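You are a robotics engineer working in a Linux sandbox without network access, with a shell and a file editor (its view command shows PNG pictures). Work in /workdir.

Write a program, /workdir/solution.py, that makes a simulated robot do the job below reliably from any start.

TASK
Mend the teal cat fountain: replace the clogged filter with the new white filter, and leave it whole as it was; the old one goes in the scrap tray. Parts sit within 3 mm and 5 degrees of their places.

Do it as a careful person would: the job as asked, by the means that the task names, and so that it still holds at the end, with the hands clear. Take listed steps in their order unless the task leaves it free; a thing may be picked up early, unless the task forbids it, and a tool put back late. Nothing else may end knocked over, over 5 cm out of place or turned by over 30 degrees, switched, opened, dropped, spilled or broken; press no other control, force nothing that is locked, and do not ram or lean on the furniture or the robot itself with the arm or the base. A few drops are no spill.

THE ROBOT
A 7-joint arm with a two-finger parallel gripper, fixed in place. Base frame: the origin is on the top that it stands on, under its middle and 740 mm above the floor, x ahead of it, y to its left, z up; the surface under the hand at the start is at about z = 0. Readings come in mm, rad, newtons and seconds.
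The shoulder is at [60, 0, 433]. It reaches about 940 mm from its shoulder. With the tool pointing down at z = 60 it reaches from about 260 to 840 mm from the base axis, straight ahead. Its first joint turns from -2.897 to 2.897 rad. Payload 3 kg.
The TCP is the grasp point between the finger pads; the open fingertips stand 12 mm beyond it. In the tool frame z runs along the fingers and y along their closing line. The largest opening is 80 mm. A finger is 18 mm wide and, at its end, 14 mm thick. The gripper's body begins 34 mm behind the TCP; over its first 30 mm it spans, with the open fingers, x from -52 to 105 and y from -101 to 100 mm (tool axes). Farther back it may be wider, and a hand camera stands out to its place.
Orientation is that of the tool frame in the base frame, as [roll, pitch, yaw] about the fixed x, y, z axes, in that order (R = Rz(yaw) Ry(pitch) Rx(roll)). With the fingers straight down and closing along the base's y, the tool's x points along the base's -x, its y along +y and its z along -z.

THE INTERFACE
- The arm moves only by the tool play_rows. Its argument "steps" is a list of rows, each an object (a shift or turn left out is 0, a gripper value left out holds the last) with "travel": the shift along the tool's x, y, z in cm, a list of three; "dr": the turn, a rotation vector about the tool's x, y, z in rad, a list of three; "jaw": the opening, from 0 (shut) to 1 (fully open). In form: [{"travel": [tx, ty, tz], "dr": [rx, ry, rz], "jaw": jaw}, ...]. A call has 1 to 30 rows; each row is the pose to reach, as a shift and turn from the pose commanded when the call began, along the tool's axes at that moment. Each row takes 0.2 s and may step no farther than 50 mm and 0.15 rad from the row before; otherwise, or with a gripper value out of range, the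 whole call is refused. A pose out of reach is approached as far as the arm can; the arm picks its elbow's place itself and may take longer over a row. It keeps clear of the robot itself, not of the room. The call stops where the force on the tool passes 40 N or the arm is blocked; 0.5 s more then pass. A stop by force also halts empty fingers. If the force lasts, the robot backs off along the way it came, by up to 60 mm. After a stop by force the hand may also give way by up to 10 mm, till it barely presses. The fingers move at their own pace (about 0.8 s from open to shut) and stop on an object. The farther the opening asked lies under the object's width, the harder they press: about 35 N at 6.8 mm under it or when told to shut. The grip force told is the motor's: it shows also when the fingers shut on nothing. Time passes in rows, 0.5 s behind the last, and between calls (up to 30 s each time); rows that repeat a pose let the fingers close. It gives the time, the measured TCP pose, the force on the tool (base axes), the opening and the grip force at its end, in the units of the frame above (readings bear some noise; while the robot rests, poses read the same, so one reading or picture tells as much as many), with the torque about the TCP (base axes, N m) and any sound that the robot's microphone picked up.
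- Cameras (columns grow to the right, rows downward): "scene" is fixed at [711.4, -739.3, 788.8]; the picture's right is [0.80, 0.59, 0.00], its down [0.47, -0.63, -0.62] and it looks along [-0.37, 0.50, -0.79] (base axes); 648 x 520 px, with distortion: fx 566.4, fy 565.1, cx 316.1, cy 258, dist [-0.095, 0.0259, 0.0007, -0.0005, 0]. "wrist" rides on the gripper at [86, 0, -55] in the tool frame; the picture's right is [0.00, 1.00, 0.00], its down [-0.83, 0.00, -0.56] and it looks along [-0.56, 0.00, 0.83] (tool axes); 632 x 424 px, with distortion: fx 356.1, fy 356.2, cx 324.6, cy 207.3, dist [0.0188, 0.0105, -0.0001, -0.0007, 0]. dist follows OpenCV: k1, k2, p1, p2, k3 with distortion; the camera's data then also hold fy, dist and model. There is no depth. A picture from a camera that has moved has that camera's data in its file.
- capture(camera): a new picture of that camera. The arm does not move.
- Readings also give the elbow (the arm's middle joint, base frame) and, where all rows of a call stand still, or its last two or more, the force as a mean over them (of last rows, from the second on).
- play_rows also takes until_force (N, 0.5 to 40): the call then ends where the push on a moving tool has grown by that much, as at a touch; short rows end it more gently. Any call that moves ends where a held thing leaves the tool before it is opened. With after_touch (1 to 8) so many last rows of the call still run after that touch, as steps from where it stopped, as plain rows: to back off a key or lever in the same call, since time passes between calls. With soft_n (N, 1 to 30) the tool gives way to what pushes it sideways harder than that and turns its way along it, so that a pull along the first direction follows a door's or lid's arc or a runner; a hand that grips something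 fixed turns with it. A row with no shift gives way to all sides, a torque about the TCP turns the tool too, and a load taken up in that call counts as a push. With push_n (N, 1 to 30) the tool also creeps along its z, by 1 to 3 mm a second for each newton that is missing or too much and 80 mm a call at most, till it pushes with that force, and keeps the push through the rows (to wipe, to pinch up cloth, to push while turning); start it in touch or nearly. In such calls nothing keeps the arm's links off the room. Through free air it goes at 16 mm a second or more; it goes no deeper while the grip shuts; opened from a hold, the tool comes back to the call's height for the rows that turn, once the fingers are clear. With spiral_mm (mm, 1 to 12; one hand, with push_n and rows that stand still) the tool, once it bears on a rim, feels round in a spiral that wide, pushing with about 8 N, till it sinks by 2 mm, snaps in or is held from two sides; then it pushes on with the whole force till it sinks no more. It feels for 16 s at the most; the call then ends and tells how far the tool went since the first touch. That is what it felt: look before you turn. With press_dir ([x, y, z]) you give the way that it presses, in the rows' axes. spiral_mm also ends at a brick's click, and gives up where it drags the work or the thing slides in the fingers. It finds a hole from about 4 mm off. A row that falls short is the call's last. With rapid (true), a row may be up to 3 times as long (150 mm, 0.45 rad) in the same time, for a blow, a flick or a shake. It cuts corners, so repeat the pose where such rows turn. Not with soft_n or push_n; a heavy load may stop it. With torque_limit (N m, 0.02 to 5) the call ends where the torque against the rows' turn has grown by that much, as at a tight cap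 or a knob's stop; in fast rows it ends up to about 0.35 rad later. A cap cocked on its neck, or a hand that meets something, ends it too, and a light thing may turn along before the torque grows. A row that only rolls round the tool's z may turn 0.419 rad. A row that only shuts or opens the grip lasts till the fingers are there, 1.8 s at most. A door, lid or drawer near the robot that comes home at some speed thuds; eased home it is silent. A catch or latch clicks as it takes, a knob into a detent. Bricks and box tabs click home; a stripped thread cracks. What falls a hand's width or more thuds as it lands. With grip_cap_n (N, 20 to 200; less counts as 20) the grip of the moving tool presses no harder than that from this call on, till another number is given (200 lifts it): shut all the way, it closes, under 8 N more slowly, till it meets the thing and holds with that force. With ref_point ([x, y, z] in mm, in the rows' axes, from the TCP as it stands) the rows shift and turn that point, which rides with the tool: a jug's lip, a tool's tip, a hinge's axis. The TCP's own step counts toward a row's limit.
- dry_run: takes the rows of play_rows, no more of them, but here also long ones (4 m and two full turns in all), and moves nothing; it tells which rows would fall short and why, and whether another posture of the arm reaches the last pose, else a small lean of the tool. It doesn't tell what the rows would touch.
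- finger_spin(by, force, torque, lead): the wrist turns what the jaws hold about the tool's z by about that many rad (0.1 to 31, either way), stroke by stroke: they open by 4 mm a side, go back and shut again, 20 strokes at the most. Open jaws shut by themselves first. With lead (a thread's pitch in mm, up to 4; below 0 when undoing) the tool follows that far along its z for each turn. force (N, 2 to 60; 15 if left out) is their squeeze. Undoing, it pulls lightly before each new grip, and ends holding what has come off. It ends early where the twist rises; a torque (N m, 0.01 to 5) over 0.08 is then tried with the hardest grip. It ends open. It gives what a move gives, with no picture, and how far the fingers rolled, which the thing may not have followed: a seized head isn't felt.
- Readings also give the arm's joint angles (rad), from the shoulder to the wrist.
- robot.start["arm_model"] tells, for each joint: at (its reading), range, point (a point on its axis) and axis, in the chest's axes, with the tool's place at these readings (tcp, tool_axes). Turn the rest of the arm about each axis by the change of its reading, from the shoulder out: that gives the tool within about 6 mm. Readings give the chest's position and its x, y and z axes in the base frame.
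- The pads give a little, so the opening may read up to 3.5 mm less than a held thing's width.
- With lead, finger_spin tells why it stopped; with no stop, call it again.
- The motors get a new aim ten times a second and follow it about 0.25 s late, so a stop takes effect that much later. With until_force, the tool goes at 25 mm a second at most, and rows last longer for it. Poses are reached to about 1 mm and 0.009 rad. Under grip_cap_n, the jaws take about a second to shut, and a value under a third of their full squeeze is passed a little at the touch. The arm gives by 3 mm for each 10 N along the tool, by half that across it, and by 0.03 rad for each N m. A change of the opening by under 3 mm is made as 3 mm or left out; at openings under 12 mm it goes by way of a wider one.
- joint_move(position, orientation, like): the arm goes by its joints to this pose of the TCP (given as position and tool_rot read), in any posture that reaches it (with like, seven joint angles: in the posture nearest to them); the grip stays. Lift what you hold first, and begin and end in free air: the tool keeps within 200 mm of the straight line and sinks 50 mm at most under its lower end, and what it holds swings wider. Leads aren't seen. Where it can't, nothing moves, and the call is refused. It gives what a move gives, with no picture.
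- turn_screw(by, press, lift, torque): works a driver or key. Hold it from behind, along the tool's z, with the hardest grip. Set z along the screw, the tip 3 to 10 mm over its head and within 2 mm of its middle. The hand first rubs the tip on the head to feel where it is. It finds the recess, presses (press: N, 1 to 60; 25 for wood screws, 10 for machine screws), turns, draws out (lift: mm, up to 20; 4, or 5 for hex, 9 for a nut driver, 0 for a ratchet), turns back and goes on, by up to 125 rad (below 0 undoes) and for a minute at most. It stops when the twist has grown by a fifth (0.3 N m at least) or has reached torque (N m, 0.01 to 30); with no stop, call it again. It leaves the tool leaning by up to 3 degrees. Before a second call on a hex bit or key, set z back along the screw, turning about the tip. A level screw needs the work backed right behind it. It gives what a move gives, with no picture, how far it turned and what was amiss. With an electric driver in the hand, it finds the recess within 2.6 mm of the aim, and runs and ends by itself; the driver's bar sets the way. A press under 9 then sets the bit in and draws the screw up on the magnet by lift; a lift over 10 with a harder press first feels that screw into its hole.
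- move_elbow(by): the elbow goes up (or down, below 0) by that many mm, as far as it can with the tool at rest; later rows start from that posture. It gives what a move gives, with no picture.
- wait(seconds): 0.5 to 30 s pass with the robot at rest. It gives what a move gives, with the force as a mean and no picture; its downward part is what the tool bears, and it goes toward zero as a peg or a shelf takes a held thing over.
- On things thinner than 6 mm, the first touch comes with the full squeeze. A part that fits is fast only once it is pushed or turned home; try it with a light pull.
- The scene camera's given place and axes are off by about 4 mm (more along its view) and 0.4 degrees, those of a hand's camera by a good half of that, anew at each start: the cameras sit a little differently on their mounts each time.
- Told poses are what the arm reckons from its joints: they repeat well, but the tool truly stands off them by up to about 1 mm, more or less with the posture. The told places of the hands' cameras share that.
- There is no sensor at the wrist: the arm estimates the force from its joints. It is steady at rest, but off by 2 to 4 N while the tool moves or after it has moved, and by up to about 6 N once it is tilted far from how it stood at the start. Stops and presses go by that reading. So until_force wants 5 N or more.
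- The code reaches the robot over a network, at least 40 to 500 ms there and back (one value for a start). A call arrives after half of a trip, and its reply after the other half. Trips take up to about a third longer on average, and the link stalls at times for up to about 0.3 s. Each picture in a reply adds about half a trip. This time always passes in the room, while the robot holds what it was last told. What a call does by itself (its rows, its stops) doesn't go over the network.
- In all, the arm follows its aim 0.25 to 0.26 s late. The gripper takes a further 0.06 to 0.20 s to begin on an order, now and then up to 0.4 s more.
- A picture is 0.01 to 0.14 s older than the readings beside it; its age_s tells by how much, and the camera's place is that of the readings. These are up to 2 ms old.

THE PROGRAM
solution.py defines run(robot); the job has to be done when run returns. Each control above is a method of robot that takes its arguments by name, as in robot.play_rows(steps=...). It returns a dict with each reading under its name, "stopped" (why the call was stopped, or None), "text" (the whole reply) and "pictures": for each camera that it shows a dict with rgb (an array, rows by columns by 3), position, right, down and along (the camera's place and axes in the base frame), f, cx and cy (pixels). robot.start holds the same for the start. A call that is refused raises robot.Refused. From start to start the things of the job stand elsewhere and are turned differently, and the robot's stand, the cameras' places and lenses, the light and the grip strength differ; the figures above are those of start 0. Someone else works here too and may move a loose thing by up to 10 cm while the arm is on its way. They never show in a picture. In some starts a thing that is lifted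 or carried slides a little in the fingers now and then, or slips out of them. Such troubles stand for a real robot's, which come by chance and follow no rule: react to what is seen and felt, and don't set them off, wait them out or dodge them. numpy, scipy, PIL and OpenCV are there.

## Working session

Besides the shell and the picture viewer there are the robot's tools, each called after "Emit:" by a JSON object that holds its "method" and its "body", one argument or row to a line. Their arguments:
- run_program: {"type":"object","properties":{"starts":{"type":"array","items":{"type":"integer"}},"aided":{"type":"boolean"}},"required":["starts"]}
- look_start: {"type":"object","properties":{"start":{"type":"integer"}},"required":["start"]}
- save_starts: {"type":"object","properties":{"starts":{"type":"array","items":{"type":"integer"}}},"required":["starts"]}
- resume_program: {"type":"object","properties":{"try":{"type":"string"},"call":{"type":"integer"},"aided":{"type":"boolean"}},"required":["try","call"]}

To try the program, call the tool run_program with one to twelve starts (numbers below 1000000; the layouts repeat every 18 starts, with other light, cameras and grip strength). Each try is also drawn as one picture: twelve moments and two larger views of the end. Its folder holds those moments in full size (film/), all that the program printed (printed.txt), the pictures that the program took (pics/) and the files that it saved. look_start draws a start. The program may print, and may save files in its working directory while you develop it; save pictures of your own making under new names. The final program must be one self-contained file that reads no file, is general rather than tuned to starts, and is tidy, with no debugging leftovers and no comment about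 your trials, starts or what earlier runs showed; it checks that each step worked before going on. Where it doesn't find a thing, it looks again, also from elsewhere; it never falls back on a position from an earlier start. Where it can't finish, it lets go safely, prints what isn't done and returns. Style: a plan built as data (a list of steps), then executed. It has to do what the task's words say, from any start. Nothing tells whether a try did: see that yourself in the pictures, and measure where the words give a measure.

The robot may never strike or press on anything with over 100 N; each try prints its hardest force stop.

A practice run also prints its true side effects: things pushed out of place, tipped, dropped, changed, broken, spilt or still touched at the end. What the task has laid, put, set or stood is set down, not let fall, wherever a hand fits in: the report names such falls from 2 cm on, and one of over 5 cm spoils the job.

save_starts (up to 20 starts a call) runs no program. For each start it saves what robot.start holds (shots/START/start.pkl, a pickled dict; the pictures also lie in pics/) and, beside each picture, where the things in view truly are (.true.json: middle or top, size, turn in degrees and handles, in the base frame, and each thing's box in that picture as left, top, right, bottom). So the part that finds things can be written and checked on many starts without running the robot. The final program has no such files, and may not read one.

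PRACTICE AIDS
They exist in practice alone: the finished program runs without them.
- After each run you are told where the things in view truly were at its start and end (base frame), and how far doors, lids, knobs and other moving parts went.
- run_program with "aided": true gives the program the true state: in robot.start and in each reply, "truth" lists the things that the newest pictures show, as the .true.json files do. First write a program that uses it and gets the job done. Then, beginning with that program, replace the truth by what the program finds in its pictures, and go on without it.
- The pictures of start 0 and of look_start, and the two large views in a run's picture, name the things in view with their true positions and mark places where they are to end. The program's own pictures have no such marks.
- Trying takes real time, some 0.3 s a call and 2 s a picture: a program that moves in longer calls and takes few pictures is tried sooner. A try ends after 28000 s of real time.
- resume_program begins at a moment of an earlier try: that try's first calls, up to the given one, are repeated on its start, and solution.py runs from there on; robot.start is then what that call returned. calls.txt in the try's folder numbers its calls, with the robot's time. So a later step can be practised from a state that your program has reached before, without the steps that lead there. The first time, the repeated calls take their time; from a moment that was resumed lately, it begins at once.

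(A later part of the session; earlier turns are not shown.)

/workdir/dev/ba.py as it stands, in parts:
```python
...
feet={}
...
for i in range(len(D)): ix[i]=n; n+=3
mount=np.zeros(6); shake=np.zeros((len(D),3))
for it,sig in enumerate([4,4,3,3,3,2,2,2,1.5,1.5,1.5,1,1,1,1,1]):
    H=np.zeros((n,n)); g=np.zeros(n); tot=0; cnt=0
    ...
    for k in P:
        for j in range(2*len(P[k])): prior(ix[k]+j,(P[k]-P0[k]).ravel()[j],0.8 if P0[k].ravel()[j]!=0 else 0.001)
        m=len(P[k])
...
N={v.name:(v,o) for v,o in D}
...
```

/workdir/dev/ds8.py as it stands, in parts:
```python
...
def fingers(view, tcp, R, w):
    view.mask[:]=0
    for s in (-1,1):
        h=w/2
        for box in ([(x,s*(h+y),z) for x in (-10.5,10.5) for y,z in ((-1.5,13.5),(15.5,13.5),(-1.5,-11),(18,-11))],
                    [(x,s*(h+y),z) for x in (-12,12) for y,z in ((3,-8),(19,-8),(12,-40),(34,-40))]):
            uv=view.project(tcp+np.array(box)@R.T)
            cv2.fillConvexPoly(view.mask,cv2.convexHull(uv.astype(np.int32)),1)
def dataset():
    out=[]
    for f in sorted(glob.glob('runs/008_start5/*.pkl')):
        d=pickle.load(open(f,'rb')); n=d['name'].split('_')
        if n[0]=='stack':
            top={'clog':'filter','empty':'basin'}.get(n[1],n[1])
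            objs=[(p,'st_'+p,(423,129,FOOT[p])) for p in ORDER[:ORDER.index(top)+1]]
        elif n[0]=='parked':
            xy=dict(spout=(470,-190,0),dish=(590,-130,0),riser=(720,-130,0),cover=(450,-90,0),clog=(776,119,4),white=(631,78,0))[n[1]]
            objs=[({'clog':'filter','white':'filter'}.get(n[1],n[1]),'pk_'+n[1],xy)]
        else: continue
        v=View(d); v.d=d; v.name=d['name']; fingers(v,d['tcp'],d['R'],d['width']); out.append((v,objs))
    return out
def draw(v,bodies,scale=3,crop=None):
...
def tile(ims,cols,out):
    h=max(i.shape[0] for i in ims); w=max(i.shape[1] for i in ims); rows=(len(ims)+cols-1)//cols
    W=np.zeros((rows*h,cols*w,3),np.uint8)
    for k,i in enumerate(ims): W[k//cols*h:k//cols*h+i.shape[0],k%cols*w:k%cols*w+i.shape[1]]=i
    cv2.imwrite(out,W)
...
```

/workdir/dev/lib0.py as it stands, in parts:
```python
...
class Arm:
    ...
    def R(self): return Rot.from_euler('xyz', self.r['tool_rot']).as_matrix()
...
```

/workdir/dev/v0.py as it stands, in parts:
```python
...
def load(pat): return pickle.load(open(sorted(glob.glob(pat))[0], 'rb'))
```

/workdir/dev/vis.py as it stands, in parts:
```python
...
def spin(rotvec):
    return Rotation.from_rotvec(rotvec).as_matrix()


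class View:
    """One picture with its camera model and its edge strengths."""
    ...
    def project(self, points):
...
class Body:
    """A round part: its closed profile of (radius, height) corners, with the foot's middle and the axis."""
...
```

View /workdir/pics/a.png

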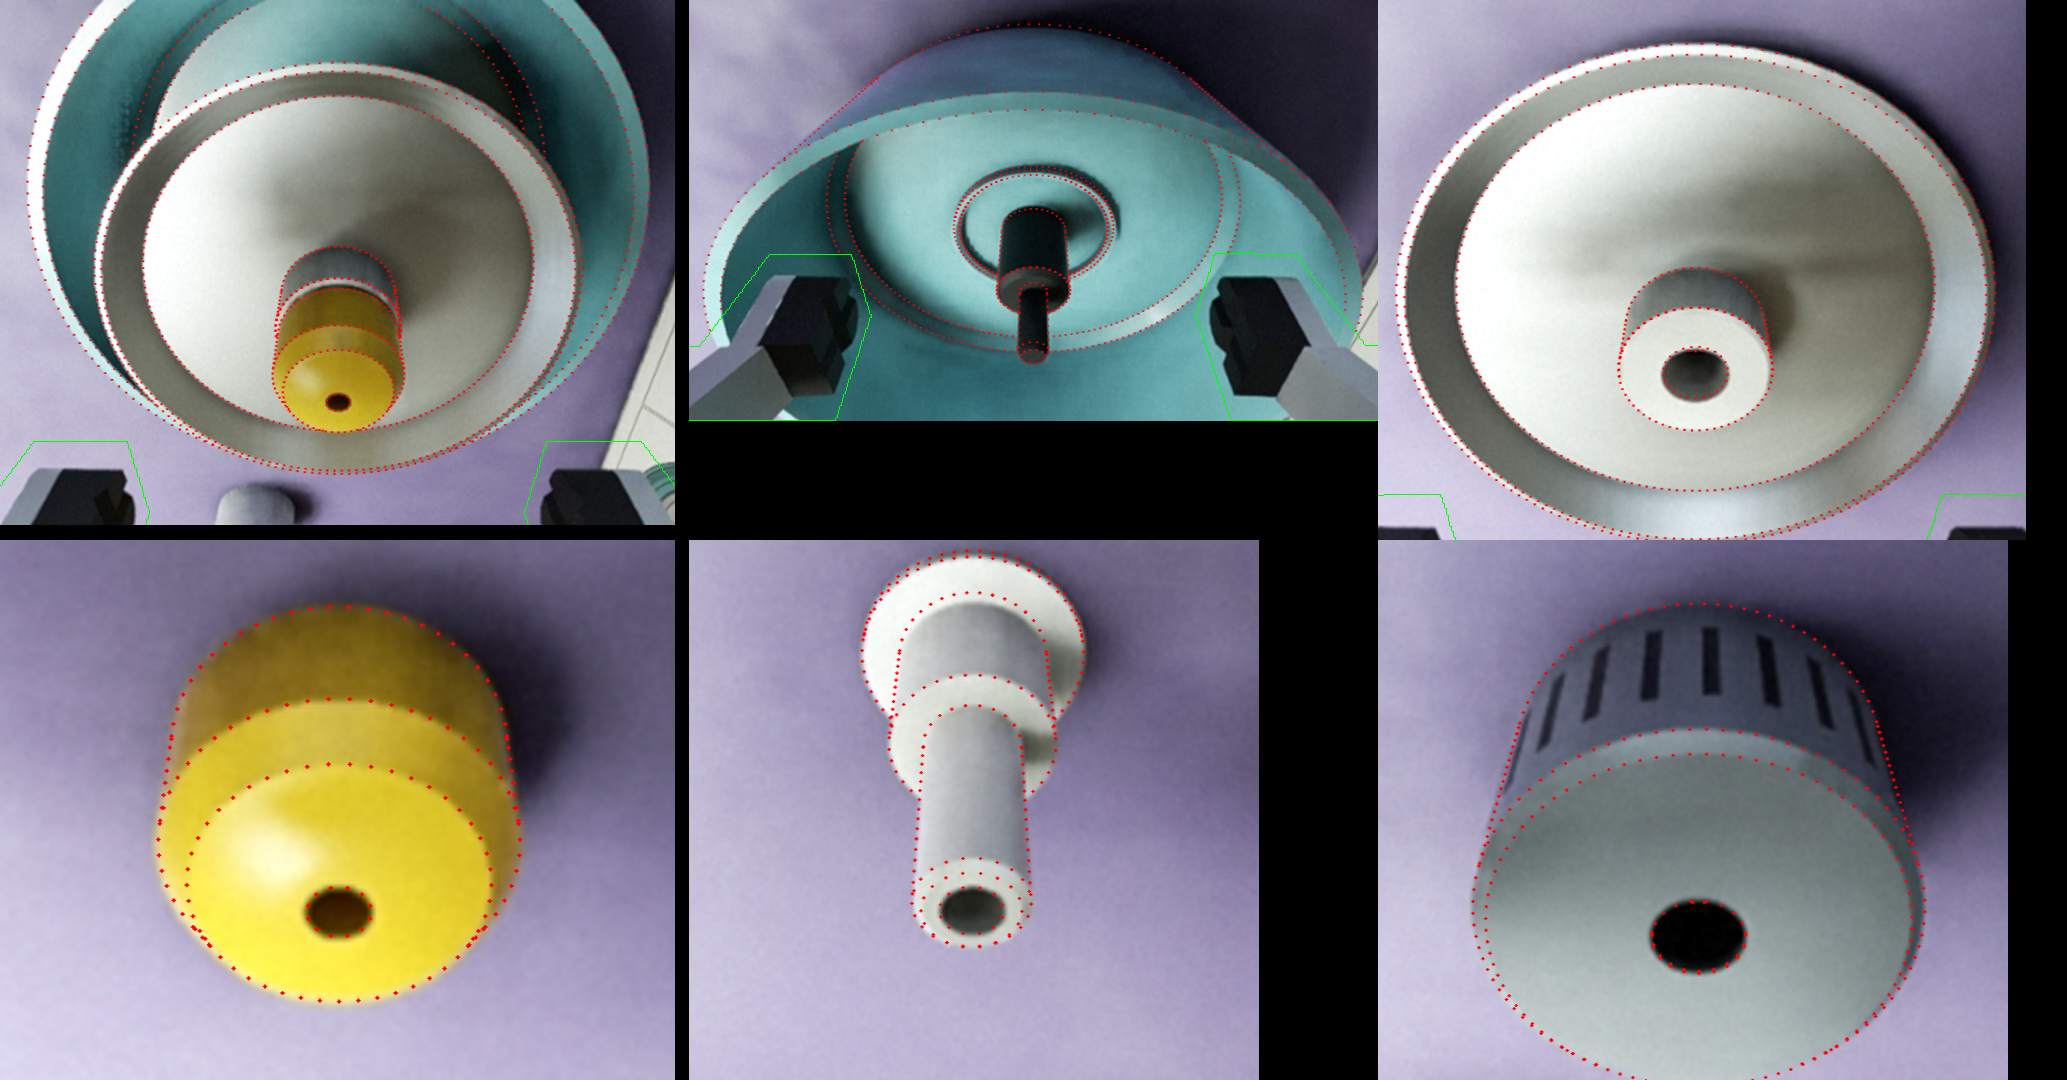

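```bash
cd /workdir; cat > dev/prof.py <<'EOF'
P = dict(
 basin=[(0,0),(84.1,0),(93.5,62.6),(89.3,62.6),(79.9,11.7),(75,6.5),(32.1,6.5),(32.1,9),(29.9,9),(29.9,6.5),(12.5,6.51),(12.9,36),(11.5,38),(4.8,38),(4.8,59.6),(3.5,62),(0,62)],
 filter=[(14,0),(22.3,0),(23.5,1.2),(23.5,30.7),(22.3,32),(14,32)],
 cover=[(24.6,0),(28.6,0),(28.6,36.7),(26.6,38.9),(5.9,38.9),(5.9,36),(24.6,36)],
 riser=[(6,0),(18,0),(18,2.3),(11,2.31),(12,27.5),(7,27.5),(7,60.2),(5.7,61.5),(3.7,61.5),(3.7,22),(6,22)],
 dish=[(7.3,0),(58,0),(66.1,12.3),(64.4,12.31),(57,1.5),(17,1.51),(17,18.3),(15.8,19.5),(7.3,19.5)],
 spout=[(7.5,0),(16,0),(16,15.2),(13,20.4),(2.7,23.5),(2.7,12),(7.5,12)],
)
EOF
python3 - <<'EOF'
import re
s=open('dev/ds8.py').read()
s=s.replace("if n[0]=='stack':","if n[0] in ('stack','held'):")
s=s.replace("[(x,s*(h+y),z) for x in (-10.5,10.5) for y,z in ((-1.5,13.5),(15.5,13.5),(-1.5,-11),(18,-11))]","[(x,s*(h+y),z) for x in (-9.5,9.5) for y,z in ((-0.5,9.5),(16,9.5),(-0.5,-9),(20,-9))]")
s=s.replace("[(x,s*(h+y),z) for x in (-12,12) for y,z in ((3,-8),(19,-8),(12,-40),(34,-40))]","[(x,s*(h+y),z) for x in (-11,11) for y,z in ((6,-7),(20,-7),(15,-40),(44,-40))]")
open('dev/ds8.py','w').write(s)
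s=open('dev/ba.py').read()
s=s.replace("[4,4,3,3,3,2,2,2,1.5,1.5,1.5,1,1,1,1,1]","[2,1.5,1.2,1,1,.8,.8,.8,.7,.7,.7,.7,.7]").replace("mount=np.zeros(6);","mount=np.array([0.05,-1.08,.56,-.001,-.001,-.0015]);").replace("0.8 if P0","0.3 if P0")
s=re.sub(r"ims=\[draw.*\n","ims=[draw(N[n][0],[Body(P[p],feet[k]) for p,k,f in N[n][1]],2,(150,150,500,424)) for n in ('held_spout','held_dish','held_riser','held_cover','held_clog','parked_white_a')]\n",s)
open('dev/ba.py','w').write(s)
EOF
python3 dev/ba.py | tail -21
```

```text
0.7 0.3100509163850769 18014.573096792115 [ 0.07 -1.1   0.48] [-0.07 -0.06 -0.09]
0.7 0.3095274733819082 17985.290222006286 [ 0.07 -1.09  0.47] [-0.07 -0.06 -0.09]
st_basin [423.08 128.97   0.05]
st_filter [422.96 128.95   6.94]
st_cover [423.11 128.95   7.06]
st_riser [423.03 128.9   46.92]
st_dish [423.11 128.87  74.79]
st_spout [422.98 128.94  96.93]
pk_spout [ 470.36 -189.48    0.03]
pk_dish [ 590.26 -129.59    0.18]
pk_riser [ 720.66 -130.21    0.09]
pk_cover [449.77 -89.26  -0.04]
pk_clog [777.35 118.79   4.03]
pk_white [631.22  77.56   0.02]
basin [(0.0, 0.0), (84.3, 0.0), (93.6, 62.6), (89.4, 62.6), (79.9, 11.6), (75.0, 6.5), (32.3, 6.5), (32.3, 9.2), (29.6, 9.2), (29.6, 6.1), (12.7, 6.5), (12.9, 37.3), (11.8, 38.7), (4.8, 38.7), (4.8, 59.6), (3.8, 61.6), (0.0, 61.6)]
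filter [(14.1, 0.0), (22.3, 0.0), (23.5, 1.0), (23.5, 30.6), (22.9, 31.4), (14.1, 31.4)]
cover [(24.6, 0.0), (28.6, 0.0), (28.6, 36.8), (26.6, 38.9), (5.9, 38.9), (5.9, 36.1), (24.6, 36.1)]
riser [(6.0, 0.0), (18.1, 0.0), (18.1, 2.3), (11.4, 2.9), (12.1, 27.5), (7.1, 27.5), (7.1, 60.2), (5.9, 61.5), (3.7, 61.5), (3.7, 22.0), (6.0, 22.0)]
dish [(7.4, 0.0), (58.0, 0.0), (66.1, 12.4), (64.4, 12.3), (57.0, 0.9), (17.0, 1.0), (17.0, 18.3), (16.0, 19.5), (7.4, 19.5)]
spout [(7.5, 0.0), (16.0, 0.0), (16.0, 15.3), (13.0, 20.4), (2.7, 23.5), (2.7, 12.0), (7.5, 12.0)]
[0.05 0.05 0.04]
```

View /workdir/pics/a.png

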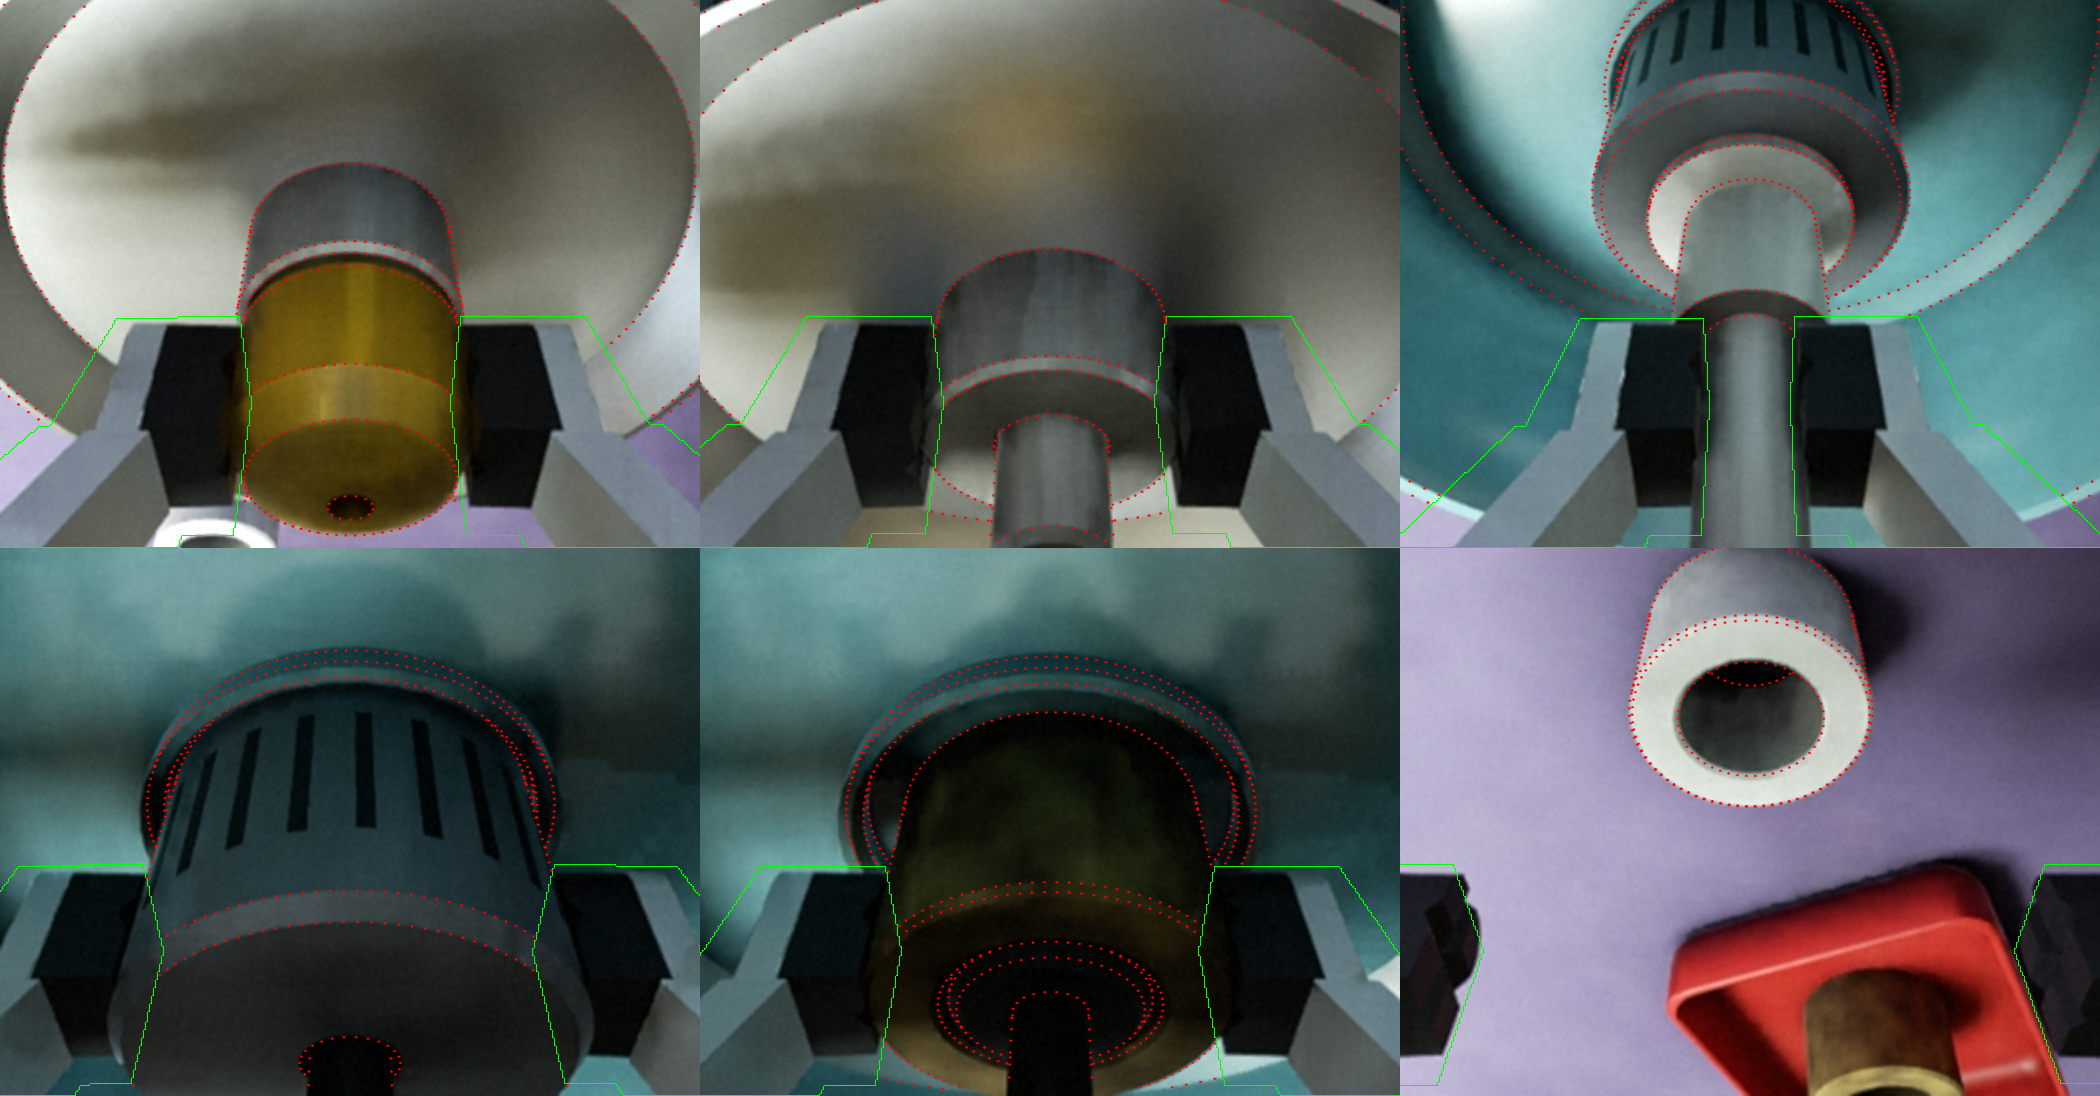

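Emit:
{"method": "save_starts", "body": {
  "starts": [18,19,20,21,22,23,24,25,26,27,28,29,30,31,32,33,34,35]
}}

```text
shots/18: start.pkl, pics/000_scene.true.json, pics/000_wrist.true.json
shots/19: start.pkl, pics/000_scene.true.json, pics/000_wrist.true.json
shots/20: start.pkl, pics/000_scene.true.json, pics/000_wrist.true.json
shots/21: start.pkl, pics/000_scene.true.json, pics/000_wrist.true.json
shots/22: start.pkl, pics/000_scene.true.json, pics/000_wrist.true.json
shots/23: start.pkl, pics/000_scene.true.json, pics/000_wrist.true.json
shots/24: start.pkl, pics/000_scene.true.json, pics/000_wrist.true.json
shots/25: start.pkl, pics/000_scene.true.json, pics/000_wrist.true.json
shots/26: start.pkl, pics/000_scene.true.json, pics/000_wrist.true.json
shots/27: start.pkl, pics/000_scene.true.json, pics/000_wrist.true.json
shots/28: start.pkl, pics/000_scene.true.json, pics/000_wrist.true.json
shots/29: start.pkl, pics/000_scene.true.json, pics/000_wrist.true.json
shots/30: start.pkl, pics/000_scene.true.json, pics/000_wrist.true.json
shots/31: start.pkl, pics/000_scene.true.json, pics/000_wrist.true.json
shots/32: start.pkl, pics/000_scene.true.json, pics/000_wrist.true.json
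shots/33: start.pkl, pics/000_scene.true.json, pics/000_wrist.true.json
shots/34: start.pkl, pics/000_scene.true.json, pics/000_wrist.true.json
shots/35: start.pkl, pics/000_scene.true.json, pics/000_wrist.true.json
```

```bash
cd /workdir; cat > dev/m2.py <<'EOF'
from ds8 import *
import json
def things(s):
    o={}
    for c in ('scene','wrist'):
        for t in json.load(open(f'shots/{s}/pics/000_{c}.true.json'))['things']: o[t['name']]=t
    return o
if __name__=='__main__':
    ims=[]
    for s in (21,23,26,34):
        d=pickle.load(open(f'shots/{s}/start.pkl','rb')); T=things(s)
        for c in ('scene','wrist'):
            v=View(d['pictures'][c]); im=v.rgb[:,:,::-1].copy()
            f=cv2.GaussianBlur(v.rgb.astype(np.float32),(0,0),1.5)+4
            b=(f[...,2]-f[...,1])/f.sum(2); a=(f[...,0]-f[...,1])/f.sum(2)
            m=(b>0.035)&(a>0)
            im[m]=im[m]*0.6+np.array([0,100,0])
            if 'leaflet' in T:
                L=T['leaflet']; y=np.radians(L['yaw']); R=spin([0,0,y])
                q=np.array([(-210,-96.5,0),(210,-96.5,0),(210,96.5,265),(-210,96.5,265)])@R.T+[*L['centre'][:2],0]
                pts=np.concatenate([np.linspace(q[i],q[(i+1)%4],30) for i in range(4)])
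                for u in v.project(pts): cv2.circle(im,tuple(np.rint(u).astype(int)),1,(0,0,255),-1)
            ims.append(cv2.resize(im,None,fx=.75,fy=.75,interpolation=cv2.INTER_AREA))
    tile(ims,4,'pics/a.png')
    for s in range(18):
        a,b=things(s),things(s+18); A=pickle.load(open(f'shots/{s}/start.pkl','rb')); B=pickle.load(open(f'shots/{s+18}/start.pkl','rb'))
        print(s,a['cat fountain basin']['centre'],b['cat fountain basin']['centre'],A['pictures']['scene']['position'],B['pictures']['scene']['position'],B['pictures']['wrist']['f'],B['pictures']['wrist']['model'],B['position'])
EOF
python3 dev/m2.py | head -8
```

```text
0 [299.0, -180.0, 32.0] [299.0, -180.0, 32.0] [ 711.4 -739.3  788.8] [  576.  -1057.6  1064.3] 356.1 radial [91.5, -369.4, 327.9]
1 [319.0, 564.0, 32.0] [319.0, 564.0, 32.0] [965.2 570.6 698.8] [969.5 670.4 670.7] 356.1 radial [101.6, 408.7, 306.9]
2 [274.0, 327.0, 32.0] [274.0, 327.0, 32.0] [926.9 509.2 749.3] [ 271.4 -288.2  617.1] 356.1 radial [94.6, 412.9, 295.1]
3 [143.0, 520.0, 32.0] [143.0, 520.0, 32.0] [-117.  1464.4  782.9] [ -71.6 1097.5  699.7] 356.1 radial [266.9, 402.6, 332.0]
4 [237.0, 351.0, 32.0] [237.0, 351.0, 32.0] [1035.3  497.6  647.4] [950.6 458.5 756.1] 356.1 radial [77.7, 372.1, 333.0]
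5 [423.0, 129.0, 32.0] [423.0, 129.0, 32.0] [1444.8 -339.6  842.9] [ 991.  -221.4  787.4] 356.1 radial [428.2, 343.6, 275.7]
6 [285.0, 325.0, 32.0] [285.0, 325.0, 32.0] [175.7 -98.5 794.3] [1268.9  301.9  995.3] 356.1 radial [183.4, 468.1, 355.9]
7 [204.0, 650.0, 32.0] [204.0, 650.0, 32.0] [-279.7 1108.1 1061.6] [-357.3 1310.2  973.5] 356.1 radial [-251.9, 499.6, 350.5]
```

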